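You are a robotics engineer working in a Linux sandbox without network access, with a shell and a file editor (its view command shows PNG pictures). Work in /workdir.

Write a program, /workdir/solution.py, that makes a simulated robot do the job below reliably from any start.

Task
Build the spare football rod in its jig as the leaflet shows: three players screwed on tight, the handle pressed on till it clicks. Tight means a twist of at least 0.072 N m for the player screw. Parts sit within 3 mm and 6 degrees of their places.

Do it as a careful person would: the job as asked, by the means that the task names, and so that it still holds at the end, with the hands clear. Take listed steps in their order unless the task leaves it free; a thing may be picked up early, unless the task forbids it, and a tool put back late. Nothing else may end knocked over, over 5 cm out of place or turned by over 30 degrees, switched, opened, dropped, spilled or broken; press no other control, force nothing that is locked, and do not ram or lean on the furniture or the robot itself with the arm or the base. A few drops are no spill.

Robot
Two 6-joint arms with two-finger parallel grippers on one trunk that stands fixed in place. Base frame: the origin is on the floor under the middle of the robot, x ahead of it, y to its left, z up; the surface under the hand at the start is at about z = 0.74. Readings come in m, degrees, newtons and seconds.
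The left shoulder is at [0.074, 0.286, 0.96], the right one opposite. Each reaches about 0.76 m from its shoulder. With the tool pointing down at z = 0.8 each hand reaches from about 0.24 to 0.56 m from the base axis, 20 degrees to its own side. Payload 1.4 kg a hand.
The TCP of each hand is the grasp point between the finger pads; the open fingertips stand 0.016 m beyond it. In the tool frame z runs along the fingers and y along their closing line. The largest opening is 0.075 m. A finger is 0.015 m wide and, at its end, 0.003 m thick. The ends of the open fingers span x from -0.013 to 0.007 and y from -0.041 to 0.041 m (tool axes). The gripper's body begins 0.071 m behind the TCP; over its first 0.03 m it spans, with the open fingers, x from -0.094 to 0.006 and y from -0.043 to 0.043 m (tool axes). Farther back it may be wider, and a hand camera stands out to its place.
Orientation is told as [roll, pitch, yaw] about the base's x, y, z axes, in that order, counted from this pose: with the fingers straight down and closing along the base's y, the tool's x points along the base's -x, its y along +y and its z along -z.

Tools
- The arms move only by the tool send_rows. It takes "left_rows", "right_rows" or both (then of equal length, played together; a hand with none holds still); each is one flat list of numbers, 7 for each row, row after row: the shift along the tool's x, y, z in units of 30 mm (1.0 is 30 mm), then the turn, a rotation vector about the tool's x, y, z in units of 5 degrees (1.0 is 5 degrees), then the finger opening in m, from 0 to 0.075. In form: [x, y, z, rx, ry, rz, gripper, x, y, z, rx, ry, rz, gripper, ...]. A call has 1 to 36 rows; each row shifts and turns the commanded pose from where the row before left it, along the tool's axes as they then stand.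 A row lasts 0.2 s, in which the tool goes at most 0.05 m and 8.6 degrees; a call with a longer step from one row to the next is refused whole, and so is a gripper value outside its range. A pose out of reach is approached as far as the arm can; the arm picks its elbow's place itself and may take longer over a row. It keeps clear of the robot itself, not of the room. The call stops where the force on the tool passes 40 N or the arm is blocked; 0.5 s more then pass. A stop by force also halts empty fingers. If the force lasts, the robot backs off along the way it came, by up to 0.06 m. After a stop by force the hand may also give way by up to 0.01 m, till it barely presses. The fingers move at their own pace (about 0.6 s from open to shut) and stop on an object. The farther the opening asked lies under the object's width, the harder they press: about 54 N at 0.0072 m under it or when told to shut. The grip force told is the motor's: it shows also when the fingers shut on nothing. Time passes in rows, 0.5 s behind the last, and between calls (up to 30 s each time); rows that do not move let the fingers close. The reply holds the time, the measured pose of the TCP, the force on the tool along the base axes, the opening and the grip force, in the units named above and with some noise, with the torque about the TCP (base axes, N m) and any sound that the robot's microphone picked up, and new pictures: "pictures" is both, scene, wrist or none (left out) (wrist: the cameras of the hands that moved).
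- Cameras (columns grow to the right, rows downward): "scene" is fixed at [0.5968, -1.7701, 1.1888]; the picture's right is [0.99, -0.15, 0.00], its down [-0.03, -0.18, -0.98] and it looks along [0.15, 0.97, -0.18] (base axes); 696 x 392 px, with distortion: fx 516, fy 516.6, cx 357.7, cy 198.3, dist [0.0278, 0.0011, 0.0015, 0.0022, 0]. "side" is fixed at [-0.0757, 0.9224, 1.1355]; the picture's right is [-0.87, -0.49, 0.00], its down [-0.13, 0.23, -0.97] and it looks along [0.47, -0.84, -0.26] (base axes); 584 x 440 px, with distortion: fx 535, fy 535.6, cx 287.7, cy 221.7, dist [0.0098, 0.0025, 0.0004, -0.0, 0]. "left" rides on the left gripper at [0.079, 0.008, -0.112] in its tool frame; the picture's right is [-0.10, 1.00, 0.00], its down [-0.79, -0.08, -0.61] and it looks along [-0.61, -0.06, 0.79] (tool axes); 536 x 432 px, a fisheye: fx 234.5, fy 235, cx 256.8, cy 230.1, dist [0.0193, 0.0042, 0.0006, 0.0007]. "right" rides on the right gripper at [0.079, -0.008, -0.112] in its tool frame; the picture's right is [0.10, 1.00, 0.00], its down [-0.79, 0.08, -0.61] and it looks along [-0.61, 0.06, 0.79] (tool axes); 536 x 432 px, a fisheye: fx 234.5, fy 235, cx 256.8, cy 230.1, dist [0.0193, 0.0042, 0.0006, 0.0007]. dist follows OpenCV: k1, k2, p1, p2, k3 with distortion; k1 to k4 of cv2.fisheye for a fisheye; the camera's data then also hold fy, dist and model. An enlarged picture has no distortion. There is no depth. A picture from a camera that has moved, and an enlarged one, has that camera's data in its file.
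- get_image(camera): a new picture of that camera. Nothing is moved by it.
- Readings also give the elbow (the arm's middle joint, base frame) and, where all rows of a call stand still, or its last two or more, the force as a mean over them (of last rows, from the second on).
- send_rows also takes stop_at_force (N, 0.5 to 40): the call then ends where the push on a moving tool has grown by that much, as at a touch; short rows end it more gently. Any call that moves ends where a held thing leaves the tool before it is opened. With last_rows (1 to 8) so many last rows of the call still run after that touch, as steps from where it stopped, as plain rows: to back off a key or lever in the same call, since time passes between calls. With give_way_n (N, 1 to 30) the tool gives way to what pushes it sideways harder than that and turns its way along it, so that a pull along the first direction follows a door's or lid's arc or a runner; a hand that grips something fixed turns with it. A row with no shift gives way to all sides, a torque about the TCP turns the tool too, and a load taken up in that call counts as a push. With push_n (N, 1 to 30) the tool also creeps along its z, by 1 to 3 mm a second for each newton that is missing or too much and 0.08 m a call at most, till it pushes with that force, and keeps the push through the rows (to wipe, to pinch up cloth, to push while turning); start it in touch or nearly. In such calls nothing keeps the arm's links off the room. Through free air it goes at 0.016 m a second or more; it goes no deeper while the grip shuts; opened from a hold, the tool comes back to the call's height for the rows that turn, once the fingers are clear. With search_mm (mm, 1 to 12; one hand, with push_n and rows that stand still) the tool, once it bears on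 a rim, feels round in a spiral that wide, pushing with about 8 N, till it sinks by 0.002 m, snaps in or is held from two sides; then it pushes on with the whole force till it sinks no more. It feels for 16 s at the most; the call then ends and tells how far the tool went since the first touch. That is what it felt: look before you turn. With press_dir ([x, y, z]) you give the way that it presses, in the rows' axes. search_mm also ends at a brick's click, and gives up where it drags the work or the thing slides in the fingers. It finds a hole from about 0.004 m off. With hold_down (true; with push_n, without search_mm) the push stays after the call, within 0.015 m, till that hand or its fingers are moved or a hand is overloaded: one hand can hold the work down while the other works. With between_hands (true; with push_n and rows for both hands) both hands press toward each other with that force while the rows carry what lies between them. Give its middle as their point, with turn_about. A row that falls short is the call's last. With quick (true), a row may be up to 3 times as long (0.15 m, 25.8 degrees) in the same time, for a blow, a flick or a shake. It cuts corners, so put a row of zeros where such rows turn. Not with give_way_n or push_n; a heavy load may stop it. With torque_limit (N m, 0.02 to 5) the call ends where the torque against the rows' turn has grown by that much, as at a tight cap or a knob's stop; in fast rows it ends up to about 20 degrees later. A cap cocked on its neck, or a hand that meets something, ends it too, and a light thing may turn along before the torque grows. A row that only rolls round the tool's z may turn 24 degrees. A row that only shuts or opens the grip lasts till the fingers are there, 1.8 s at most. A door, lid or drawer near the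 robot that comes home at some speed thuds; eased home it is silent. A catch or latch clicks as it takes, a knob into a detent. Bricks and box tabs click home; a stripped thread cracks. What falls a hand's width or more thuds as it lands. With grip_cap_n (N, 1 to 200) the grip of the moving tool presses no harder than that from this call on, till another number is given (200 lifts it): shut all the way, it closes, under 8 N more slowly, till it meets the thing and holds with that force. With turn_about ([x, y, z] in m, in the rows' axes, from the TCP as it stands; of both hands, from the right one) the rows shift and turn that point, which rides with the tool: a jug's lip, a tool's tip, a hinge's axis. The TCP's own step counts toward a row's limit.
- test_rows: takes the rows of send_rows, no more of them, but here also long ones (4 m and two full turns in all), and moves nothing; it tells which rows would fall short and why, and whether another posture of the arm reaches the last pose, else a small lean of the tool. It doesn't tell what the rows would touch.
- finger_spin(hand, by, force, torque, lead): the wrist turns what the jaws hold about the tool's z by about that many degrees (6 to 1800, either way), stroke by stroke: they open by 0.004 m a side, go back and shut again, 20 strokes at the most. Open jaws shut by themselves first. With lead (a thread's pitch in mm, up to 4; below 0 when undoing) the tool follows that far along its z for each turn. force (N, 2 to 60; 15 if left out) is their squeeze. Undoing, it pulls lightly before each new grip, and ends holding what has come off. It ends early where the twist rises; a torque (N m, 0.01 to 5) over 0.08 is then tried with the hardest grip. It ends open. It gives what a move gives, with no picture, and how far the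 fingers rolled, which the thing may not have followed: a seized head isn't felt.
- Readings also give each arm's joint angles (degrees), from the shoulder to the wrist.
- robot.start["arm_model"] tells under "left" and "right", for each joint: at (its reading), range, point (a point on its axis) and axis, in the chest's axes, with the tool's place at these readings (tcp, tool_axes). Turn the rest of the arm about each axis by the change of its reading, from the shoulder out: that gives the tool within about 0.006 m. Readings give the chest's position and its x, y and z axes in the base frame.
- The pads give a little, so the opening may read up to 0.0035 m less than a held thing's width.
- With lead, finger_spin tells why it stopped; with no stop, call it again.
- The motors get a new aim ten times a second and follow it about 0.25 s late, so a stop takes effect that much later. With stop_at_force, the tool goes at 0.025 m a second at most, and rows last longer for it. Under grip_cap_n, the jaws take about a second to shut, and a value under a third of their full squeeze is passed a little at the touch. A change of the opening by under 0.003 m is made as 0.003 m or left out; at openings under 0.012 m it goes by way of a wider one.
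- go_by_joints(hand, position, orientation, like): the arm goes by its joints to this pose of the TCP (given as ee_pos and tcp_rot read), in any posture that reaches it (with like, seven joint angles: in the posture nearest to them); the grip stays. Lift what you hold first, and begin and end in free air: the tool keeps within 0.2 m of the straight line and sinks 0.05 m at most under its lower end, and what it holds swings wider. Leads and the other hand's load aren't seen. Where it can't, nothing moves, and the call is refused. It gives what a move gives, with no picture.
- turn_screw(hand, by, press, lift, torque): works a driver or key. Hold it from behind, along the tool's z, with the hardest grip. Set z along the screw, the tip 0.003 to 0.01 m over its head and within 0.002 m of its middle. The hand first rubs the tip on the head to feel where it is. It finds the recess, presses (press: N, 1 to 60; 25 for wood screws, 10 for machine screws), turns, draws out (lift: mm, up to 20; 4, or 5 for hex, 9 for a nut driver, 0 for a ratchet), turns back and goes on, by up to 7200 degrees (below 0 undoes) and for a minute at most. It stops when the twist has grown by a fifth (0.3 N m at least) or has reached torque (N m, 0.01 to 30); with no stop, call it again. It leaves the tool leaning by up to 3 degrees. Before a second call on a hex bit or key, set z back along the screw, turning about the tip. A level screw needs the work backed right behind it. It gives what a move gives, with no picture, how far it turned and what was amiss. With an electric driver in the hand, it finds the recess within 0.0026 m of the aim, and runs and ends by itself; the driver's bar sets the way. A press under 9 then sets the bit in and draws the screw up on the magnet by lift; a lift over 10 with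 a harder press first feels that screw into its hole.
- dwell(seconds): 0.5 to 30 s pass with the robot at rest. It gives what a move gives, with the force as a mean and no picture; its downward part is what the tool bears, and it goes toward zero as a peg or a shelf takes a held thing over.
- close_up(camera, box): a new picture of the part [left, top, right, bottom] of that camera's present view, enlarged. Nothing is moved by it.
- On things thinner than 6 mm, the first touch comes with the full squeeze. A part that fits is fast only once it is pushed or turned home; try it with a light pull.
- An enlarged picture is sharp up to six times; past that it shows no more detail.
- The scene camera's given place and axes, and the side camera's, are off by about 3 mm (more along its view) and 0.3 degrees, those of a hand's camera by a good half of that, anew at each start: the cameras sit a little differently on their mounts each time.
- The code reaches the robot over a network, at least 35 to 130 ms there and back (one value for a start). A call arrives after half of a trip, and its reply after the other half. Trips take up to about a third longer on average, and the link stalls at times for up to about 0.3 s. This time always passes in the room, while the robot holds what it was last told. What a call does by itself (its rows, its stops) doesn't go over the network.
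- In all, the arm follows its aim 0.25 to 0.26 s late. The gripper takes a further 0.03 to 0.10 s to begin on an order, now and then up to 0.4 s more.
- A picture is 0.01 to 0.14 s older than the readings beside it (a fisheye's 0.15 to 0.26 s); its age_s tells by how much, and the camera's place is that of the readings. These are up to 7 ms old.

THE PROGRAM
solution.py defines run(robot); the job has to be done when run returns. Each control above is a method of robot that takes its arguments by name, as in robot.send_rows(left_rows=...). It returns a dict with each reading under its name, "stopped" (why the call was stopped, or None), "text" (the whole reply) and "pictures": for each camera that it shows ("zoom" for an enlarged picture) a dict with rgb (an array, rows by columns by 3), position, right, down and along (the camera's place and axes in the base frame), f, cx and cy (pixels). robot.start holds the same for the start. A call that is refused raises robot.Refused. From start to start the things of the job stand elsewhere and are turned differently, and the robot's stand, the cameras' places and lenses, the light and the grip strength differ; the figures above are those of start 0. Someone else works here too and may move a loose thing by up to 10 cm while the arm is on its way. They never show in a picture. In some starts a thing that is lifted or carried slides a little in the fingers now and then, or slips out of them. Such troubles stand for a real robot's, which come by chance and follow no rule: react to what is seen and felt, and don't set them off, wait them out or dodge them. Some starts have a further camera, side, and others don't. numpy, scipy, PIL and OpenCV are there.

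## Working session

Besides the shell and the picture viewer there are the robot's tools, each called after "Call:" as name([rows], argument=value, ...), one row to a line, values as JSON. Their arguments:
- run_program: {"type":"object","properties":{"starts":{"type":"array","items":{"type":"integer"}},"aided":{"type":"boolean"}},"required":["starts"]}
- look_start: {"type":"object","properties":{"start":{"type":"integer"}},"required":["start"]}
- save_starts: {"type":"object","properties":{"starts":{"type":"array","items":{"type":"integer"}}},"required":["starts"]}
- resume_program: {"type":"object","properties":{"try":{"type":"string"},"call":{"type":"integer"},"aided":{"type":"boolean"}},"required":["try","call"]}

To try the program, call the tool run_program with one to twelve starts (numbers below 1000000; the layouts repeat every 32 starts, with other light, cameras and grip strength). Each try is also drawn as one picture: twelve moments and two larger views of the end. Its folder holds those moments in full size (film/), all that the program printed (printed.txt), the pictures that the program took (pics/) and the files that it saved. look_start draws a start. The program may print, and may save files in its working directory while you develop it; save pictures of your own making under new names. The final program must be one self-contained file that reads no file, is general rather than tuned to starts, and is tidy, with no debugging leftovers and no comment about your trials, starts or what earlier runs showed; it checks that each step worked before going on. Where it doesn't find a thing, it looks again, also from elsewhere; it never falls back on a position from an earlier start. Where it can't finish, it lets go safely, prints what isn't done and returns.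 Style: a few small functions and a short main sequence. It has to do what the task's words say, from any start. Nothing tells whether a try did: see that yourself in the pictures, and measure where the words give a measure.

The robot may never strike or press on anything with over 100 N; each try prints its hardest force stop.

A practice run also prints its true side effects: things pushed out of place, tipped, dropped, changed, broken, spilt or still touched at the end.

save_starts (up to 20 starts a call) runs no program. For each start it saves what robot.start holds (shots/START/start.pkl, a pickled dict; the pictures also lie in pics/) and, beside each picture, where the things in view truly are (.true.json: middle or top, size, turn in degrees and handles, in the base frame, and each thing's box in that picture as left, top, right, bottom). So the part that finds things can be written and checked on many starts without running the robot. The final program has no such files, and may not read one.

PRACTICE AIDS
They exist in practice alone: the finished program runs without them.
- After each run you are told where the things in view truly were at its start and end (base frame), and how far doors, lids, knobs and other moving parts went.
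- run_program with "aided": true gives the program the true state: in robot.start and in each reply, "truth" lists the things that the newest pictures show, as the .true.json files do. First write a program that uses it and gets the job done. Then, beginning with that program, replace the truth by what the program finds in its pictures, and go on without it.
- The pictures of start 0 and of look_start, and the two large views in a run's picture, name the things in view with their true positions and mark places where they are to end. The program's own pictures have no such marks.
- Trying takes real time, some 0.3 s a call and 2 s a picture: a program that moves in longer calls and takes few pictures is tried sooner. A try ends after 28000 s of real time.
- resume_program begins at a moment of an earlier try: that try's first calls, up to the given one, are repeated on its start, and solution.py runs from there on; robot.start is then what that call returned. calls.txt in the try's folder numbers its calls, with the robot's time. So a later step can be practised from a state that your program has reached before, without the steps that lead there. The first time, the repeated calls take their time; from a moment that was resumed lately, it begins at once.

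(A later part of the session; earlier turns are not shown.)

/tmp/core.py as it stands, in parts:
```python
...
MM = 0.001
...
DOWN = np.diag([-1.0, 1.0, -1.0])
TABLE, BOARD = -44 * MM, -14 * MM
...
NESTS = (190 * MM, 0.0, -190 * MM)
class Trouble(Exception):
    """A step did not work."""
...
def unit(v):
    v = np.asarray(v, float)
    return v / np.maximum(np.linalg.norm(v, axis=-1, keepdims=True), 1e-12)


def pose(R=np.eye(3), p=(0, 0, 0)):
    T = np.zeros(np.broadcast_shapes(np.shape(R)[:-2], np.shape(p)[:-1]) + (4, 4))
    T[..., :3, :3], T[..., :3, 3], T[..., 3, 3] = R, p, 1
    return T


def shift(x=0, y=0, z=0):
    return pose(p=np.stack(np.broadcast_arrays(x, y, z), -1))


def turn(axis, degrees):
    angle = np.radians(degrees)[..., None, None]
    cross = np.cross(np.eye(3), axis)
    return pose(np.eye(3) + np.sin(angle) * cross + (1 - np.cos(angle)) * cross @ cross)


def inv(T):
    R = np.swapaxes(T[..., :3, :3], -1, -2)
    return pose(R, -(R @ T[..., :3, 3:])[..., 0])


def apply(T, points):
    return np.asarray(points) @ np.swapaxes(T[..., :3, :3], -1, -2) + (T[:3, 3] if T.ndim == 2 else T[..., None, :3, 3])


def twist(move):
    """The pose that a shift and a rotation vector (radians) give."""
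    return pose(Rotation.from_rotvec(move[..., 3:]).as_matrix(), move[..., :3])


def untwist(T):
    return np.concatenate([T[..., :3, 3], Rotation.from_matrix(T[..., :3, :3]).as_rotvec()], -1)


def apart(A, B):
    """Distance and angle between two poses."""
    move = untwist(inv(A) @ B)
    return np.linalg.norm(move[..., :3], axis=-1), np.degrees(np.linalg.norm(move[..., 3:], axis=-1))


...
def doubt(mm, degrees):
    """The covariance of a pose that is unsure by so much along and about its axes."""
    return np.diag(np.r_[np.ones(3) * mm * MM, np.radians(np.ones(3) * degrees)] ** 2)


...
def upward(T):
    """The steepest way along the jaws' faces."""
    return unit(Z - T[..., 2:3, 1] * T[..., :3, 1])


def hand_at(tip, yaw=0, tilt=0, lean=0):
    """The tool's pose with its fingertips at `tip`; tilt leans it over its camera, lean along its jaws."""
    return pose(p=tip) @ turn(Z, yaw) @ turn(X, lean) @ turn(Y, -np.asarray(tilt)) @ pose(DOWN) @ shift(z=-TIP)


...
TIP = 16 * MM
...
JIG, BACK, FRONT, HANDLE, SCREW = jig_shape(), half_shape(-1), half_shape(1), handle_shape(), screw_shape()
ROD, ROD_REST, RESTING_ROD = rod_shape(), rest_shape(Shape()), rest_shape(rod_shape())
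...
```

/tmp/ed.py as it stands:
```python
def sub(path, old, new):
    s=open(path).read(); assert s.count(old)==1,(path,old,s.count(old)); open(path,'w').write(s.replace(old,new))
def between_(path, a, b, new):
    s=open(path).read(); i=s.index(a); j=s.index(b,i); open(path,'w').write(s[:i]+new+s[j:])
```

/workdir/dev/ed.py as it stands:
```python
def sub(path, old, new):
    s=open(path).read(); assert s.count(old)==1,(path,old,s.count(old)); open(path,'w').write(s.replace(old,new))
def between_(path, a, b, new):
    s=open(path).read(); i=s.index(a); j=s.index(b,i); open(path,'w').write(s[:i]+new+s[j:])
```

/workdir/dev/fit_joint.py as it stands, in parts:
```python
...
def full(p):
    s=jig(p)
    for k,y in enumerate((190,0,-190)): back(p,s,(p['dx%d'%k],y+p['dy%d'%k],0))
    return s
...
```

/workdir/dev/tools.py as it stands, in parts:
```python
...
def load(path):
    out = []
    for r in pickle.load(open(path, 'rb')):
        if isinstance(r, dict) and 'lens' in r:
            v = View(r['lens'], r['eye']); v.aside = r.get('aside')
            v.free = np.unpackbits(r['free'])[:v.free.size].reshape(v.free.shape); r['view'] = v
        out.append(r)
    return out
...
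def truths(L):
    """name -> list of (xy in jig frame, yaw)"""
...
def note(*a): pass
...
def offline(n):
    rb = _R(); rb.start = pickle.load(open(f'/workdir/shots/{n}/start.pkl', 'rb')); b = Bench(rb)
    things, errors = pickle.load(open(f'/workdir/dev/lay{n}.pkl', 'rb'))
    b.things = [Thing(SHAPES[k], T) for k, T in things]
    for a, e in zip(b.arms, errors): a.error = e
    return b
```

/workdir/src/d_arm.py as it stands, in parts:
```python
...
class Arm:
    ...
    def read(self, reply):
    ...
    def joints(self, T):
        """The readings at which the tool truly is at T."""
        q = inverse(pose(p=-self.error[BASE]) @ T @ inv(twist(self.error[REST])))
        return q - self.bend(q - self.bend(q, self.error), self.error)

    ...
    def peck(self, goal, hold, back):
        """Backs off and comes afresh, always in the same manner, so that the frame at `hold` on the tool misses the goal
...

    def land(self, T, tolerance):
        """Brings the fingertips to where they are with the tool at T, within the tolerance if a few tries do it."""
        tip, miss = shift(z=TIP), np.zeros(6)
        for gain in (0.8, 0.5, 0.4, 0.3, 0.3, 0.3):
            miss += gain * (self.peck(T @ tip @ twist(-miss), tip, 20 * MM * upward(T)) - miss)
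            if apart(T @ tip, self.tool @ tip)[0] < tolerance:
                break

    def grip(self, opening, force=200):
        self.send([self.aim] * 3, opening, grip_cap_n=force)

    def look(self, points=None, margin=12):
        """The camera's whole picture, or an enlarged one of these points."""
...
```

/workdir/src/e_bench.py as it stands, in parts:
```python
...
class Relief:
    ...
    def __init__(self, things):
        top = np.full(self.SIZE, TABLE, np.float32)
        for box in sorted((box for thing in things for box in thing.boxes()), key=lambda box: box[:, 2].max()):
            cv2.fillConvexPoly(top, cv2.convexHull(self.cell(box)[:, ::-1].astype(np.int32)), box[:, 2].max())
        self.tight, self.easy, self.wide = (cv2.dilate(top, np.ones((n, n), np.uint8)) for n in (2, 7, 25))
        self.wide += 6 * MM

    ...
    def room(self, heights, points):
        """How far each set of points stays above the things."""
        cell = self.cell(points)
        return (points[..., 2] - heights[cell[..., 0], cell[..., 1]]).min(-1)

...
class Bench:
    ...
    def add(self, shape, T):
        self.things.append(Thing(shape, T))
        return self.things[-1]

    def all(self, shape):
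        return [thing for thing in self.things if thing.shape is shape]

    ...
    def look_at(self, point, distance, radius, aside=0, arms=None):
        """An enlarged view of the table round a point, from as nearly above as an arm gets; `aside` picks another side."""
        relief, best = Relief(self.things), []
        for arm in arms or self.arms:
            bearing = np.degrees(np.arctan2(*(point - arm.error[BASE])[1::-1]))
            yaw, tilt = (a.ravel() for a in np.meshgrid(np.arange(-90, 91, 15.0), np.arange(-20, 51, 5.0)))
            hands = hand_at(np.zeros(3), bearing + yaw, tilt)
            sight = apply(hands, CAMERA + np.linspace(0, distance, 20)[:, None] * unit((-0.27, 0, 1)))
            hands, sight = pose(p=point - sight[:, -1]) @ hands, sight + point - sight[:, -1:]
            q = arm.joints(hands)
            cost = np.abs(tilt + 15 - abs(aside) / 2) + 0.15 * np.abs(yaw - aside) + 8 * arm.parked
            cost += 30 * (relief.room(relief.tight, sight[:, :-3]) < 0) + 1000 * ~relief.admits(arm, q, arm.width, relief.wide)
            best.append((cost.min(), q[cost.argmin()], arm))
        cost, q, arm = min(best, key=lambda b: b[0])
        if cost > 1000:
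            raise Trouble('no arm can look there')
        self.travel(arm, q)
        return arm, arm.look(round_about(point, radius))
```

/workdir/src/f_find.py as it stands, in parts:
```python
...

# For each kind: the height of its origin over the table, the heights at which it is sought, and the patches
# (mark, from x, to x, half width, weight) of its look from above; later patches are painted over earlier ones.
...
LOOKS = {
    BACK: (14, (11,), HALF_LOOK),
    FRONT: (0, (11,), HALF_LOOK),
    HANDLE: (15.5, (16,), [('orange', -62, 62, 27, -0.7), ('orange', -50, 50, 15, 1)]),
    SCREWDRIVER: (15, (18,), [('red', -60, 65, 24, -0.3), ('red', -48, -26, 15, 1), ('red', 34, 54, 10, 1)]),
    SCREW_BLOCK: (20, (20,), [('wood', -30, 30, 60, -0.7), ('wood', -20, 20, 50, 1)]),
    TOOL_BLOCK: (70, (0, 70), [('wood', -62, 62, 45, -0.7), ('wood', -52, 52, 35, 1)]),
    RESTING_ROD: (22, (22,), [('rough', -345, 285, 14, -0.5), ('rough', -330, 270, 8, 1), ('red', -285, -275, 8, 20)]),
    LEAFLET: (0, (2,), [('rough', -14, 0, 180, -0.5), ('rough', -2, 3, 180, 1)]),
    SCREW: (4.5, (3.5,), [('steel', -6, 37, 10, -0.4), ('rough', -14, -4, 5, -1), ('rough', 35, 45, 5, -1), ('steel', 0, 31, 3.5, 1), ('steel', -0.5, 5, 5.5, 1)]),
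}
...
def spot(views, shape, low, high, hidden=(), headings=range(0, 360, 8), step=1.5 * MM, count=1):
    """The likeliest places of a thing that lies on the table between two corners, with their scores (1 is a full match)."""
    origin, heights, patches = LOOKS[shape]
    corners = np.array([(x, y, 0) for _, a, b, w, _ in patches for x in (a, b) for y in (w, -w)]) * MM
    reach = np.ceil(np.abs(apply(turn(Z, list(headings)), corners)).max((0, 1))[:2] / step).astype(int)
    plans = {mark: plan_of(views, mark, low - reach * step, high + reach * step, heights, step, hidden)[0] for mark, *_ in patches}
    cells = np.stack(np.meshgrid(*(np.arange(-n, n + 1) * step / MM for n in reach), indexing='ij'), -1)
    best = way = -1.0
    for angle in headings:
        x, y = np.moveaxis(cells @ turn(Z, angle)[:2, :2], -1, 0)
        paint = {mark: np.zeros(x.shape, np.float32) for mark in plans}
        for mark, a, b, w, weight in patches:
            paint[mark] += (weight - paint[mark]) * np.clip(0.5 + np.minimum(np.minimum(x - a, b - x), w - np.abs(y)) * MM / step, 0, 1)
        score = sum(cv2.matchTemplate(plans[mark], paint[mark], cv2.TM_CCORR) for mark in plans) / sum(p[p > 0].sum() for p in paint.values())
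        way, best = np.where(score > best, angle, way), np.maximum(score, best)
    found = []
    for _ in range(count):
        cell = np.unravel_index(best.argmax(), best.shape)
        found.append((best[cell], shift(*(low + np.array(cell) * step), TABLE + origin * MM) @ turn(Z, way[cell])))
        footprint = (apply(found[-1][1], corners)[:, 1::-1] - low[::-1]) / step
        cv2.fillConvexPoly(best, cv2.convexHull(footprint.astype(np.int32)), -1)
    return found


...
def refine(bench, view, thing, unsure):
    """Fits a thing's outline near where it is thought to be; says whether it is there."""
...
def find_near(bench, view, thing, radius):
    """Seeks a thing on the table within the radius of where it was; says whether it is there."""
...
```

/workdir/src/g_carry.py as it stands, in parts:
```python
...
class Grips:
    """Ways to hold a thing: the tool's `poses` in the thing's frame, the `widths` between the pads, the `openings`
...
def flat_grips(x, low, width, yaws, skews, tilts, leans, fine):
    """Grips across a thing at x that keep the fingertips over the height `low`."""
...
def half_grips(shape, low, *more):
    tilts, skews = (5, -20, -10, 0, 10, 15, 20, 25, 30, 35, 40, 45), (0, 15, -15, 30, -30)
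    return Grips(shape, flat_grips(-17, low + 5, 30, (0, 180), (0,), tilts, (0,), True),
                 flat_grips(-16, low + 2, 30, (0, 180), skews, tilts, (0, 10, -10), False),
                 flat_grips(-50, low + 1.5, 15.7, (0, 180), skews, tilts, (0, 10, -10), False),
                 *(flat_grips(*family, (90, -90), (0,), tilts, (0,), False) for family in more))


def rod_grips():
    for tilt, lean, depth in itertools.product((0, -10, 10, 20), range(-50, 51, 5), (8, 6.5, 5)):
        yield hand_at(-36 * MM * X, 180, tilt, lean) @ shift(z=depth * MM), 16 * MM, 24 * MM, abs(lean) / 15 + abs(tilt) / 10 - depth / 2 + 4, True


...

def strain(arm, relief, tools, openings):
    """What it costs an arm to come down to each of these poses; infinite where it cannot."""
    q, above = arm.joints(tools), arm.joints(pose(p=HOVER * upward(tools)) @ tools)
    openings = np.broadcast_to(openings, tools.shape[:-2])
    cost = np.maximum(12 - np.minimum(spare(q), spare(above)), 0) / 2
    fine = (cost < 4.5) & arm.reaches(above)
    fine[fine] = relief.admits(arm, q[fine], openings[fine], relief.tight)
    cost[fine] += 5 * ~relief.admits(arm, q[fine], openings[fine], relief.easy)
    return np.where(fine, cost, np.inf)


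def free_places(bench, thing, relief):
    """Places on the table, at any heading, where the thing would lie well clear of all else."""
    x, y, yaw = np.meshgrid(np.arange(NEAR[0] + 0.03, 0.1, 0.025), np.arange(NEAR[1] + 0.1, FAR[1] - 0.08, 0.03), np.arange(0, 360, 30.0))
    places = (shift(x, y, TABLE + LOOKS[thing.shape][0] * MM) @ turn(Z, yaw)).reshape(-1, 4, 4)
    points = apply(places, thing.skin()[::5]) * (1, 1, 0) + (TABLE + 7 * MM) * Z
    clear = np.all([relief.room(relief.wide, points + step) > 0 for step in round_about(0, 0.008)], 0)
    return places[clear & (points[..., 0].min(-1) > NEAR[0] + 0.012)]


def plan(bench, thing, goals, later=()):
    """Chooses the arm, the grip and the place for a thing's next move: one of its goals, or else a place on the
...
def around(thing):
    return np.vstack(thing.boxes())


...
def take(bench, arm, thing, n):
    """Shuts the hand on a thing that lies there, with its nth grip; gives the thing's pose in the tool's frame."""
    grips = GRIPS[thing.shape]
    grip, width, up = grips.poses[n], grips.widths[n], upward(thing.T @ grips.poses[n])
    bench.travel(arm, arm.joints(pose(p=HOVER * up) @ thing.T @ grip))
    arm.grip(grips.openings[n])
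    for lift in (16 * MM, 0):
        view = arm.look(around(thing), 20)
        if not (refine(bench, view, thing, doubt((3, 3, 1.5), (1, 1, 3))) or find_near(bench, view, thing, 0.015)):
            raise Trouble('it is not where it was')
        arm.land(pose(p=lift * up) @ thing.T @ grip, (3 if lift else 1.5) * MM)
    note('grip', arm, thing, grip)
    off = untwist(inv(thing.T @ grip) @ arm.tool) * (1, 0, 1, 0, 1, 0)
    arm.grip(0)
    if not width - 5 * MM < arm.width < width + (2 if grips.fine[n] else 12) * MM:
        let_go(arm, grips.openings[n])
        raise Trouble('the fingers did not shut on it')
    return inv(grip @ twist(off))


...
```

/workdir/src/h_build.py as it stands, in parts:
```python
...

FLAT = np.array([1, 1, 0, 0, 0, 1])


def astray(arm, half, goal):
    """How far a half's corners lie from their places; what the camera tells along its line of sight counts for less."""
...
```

View /tmp/a.png

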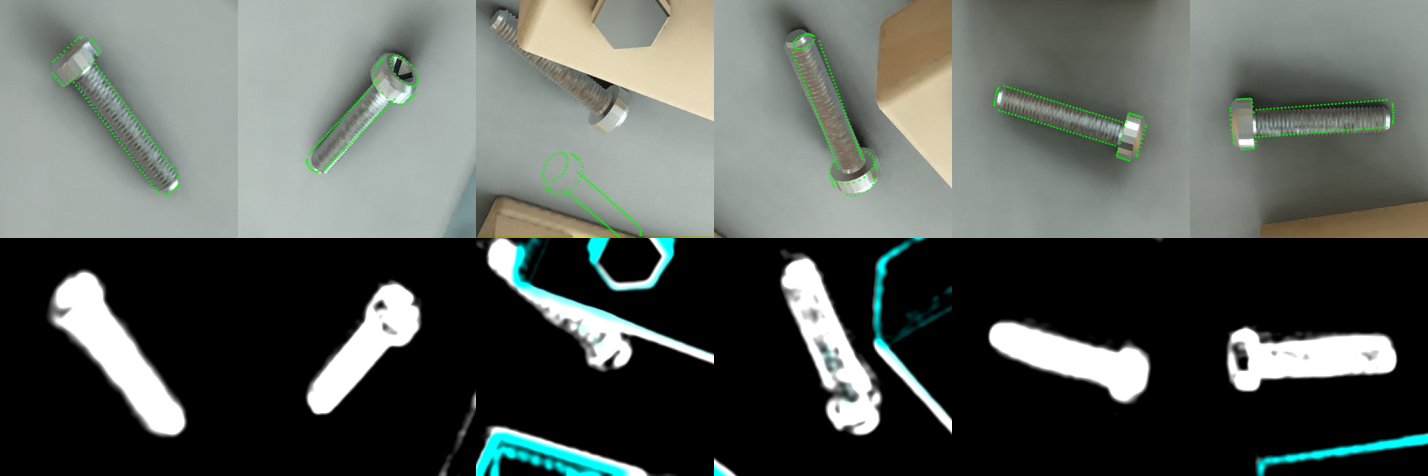

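```bash
cd /workdir; python3 - <<'E'
exec(open('/workdir/dev/ed.py').read())
sub('src/e_bench.py','np.linspace(0, distance, 20)','np.linspace(0, distance, 60)')
sub('src/e_bench.py','''            cost += 30 * (relief.room(relief.tight, sight[:, :-3]) < 0) + 1000''','''            hidden = relief.room(relief.wide - 6 * MM, np.where(sight[..., 2:] > point[2] + 0.018, sight, sight[:, :1]))
            cost += np.clip(-hidden / MM * 3, 0, 30) + 1000''')
sub('src/f_find.py','# For each kind: the height of its origin over the table,','# For each kind: how it lies on the table,')
for a,b in (('BACK: (14,','BACK: (lying(14),'),('FRONT: (0,','FRONT: (lying(0),'),('HANDLE: (15.5,','HANDLE: (lying(15.5),'),('SCREWDRIVER: (15,','SCREWDRIVER: (lying(15),'),('SCREW_BLOCK: (20,','SCREW_BLOCK: (lying(20),'),('TOOL_BLOCK: (70,','TOOL_BLOCK: (lying(70),'),('RESTING_ROD: (22,','RESTING_ROD: (lying(22),'),('LEAFLET: (0,','LEAFLET: (lying(0),'),('SCREW: (4.5,','SCREW: (lying(4.8, 4.35),')):
    sub('src/f_find.py',a,b)
sub('src/f_find.py','# For each kind','''def lying(height, pitch=0):
    return shift(z=TABLE + height * MM) @ turn(Y, pitch)


# For each kind''')
sub('src/f_find.py','shift(*(low + np.array(cell) * step), TABLE + origin * MM) @ turn(Z, way[cell])','shift(*(low + np.array(cell) * step)) @ turn(Z, way[cell]) @ origin')
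sub('src/g_carry.py','(shift(x, y, TABLE + LOOKS[thing.shape][0] * MM) @ turn(Z, yaw))','(shift(x, y) @ turn(Z, yaw) @ LOOKS[thing.shape][0])')
between_('src/g_carry.py','GRIPS = ','def strain','''def screw_grips():
    """To build with, a screw is held by its head with the hand leaning far back, so that it can be stood upright."""
    flat = inv(lying(4.8, 4.35)) @ shift(z=TABLE)
    for tilt, gap in itertools.product((-35, -32, -38, -28), (12, 7)):
        T = flat @ hand_at(3.5 * MM * X, 180, tilt) @ shift(x=6 * MM)
        yield T, 9 * MM, (9 + gap) * MM, abs(tilt + 35) / 3 + (gap < 10) * 2, True
    tilts = (0, -20, -10, 10, 20, 25, 30, 35, 40)
    for family in ((2, 0, 9, (0, 180), (0, 15, -15, 30, -30), tilts, (0, 10, -10)), (15.5, 0, 31, (90, -90), (0,), tilts, (0,))):
        for T, *rest in flat_grips(*family, False):
            corner = np.sign(T[2, 0]) * 5 * MM * (abs(T[2, 0]) > 0.25)
            yield (flat @ pose(p=corner * unit(T[:3, 0] * (1, 1, 0))) @ T, *rest)


GRIPS = {BACK: half_grips(BACK, -14, (22, -6, 28)), FRONT: half_grips(FRONT, 0, (-2.5, 11, 39)),
         RESTING_ROD: Grips(RESTING_ROD, rod_grips()), SCREW: Grips(SCREW, screw_grips())}


''')
sub('src/e_bench.py','top = np.full(self.SIZE, TABLE, np.float32)','top = np.full(self.SIZE, TABLE - 1.5 * MM, np.float32)')
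sub('src/d_arm.py','''    def land(self, T, tolerance):
        """Brings the fingertips to where they are with the tool at T, within the tolerance if a few tries do it."""
        tip, miss = shift(z=TIP), np.zeros(6)
        for gain in (0.8, 0.5, 0.4, 0.3, 0.3, 0.3):
            miss += gain * (self.peck(T @ tip @ twist(-miss), tip, 20 * MM * upward(T)) - miss)
            if apart(T @ tip, self.tool @ tip)[0] < tolerance:
                break
''','''    def land(self, T, tolerance, touch=False):
        """Brings the tool to T, within the tolerance if a few tries do it; with `touch`, its fingertips feel for the table there."""
        tip, miss = pose(T[:3, :3].T, TIP * Z), np.zeros(6)
        learnt = FLAT if touch else np.ones(6)
        for gain in (0.7, 0.5, 0.4, 0.3, 0.3, 0.3):
            miss += gain * learnt * (self.peck(T @ tip @ twist(-miss) @ shift(z=-5 * MM * touch), tip, 20 * MM * upward(T)) - miss)
            if np.linalg.norm((untwist(inv(T @ tip) @ self.tool @ tip) * learnt)[:3]) < tolerance:
                break
''')
sub('src/h_build.py','FLAT = np.array([1, 1, 0, 0, 0, 1])\n\n\n','')
sub('src/d_arm.py','SHAKE = ','FLAT = np.array([1, 1, 0, 0, 0, 1])\nSHAKE = ')
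between_('src/g_carry.py','    for lift in (16 * MM, 0):','    arm.grip(0)','''    small = thing.shape is SCREW
    for lift in (16 * MM, 0):
        view = arm.look(around(thing), 20)
        if not (not small and refine(bench, view, thing, doubt((3, 3, 1.5), (1, 1, 3))) or find_near(bench, view, thing, 0.015)):
            raise Trouble('it is not where it was')
        arm.land(pose(p=lift * up) @ thing.T @ grip, (3 if lift else 1.3) * MM, small and not lift)
    note('grip', arm, thing, grip)
    if small:
        thing.T = shift(z=apply(arm.tool, TIP * Z)[2] - apply(thing.T @ grip, TIP * Z)[2]) @ thing.T
    off = untwist(inv(thing.T @ grip) @ arm.tool) * (1, 0, 1, 0, 1, 0)
''')
E
cat > /tmp/t.py <<'E'
exec(open('/workdir/dev/h.py').read())
import time
def pt(T): return '(%.0f %.0f | %.0f %.0f %.0f)'%(*(T[:2,3]*1000),*Rotation.from_matrix(T[:3,:3]).as_euler('xyz',degrees=True))
for n in (3,5,7,9,10,11):
    b=offline(n)
    for t in b.things[1:]: t.T=shift(z=.005)@t.T
    L=load(f'/workdir/runs/014_start{n}/log.pkl'); tr=truths(L)['player screw']
    for t in b.all(SCREW): b.things.remove(t)
    for p,yaw in tr: b.add(SCREW,shift(*p)@turn(Z,yaw-90 if 0 else yaw-104-(-178)-0)@shift(x=-.0155)@lying(4.8,4.35))
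    for sh in (BACK,FRONT):
        for t,y in zip(b.all(sh),NESTS): t.T=shift(y=y)
    rod,=b.all(ROD); rod.T=turn(Z,90)
    for s,y in zip(sorted(b.all(SCREW),key=lambda t:-t.T[1,3]),NESTS):
        goals=shift(0,y,.036)@turn(Z,np.arange(-60,61,15.))@turn(Y,90)
        t0=time.time()
        try:
            arm,k,place,d=plan(b,s,goals); g=GRIPS[SCREW].poses[k]
            print(n,arm.hand,pt(s.T),pt(g@inv(pose(DOWN))),pt(place),d,arm.joints(s.T@g).round(),arm.joints(place@g).round(),'%.1fs'%(time.time()-t0))
        except Trouble as e: print(n,pt(s.T),e)
E
./build.sh; time python3 /tmp/t.py
```

```text
3 (-149 -201 | 0 4 -143) no grip was found for it
3 right (-101 -381 | 0 4 -120) (4 0 | 0 6 0) (-117 -350 | 0 4 90) False [-14.  22. 142.  13.  10. 109.] [ 23.  29. 130.  25.  -9. -64.] 0.3s
3 right (-174 -407 | 0 4 -169) (-1 0 | 0 36 180) (-142 -380 | 0 4 -90) False [  1.  48. 109.  55.  -5.  -6.] [ 29.  37. 129.  30. -27. -54.] 0.2s
5 (-27 -250 | 0 4 -36) no grip was found for it
5 (-67 -394 | 0 4 -109) no grip was found for it
5 (-133 -434 | 0 4 -166) no grip was found for it
7 (141 -236 | 0 4 -41) no grip was found for it
7 (4 -310 | 0 4 81) no grip was found for it
7 (-207 -333 | 0 4 5) no grip was found for it
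9 (222 -171 | 0 4 -179) no grip was found for it
9 (-127 -424 | 0 4 -79) no grip was found for it
9 (-83 -435 | 0 4 65) no grip was found for it
10 (75 -205 | 0 4 -104) no grip was found for it
10 (-183 -258 | 0 4 -146) no grip was found for it
10 (-69 -395 | 0 4 -47) no grip was found for it
11 (-200 -98 | 0 4 -35) no grip was found for it
11 (73 -241 | 0 4 -29) no grip was found for it
11 (-155 -381 | -0 4 -24) no grip was found for it
real	0m4.743s
user	0m4.803s
sys	0m0.140s
```

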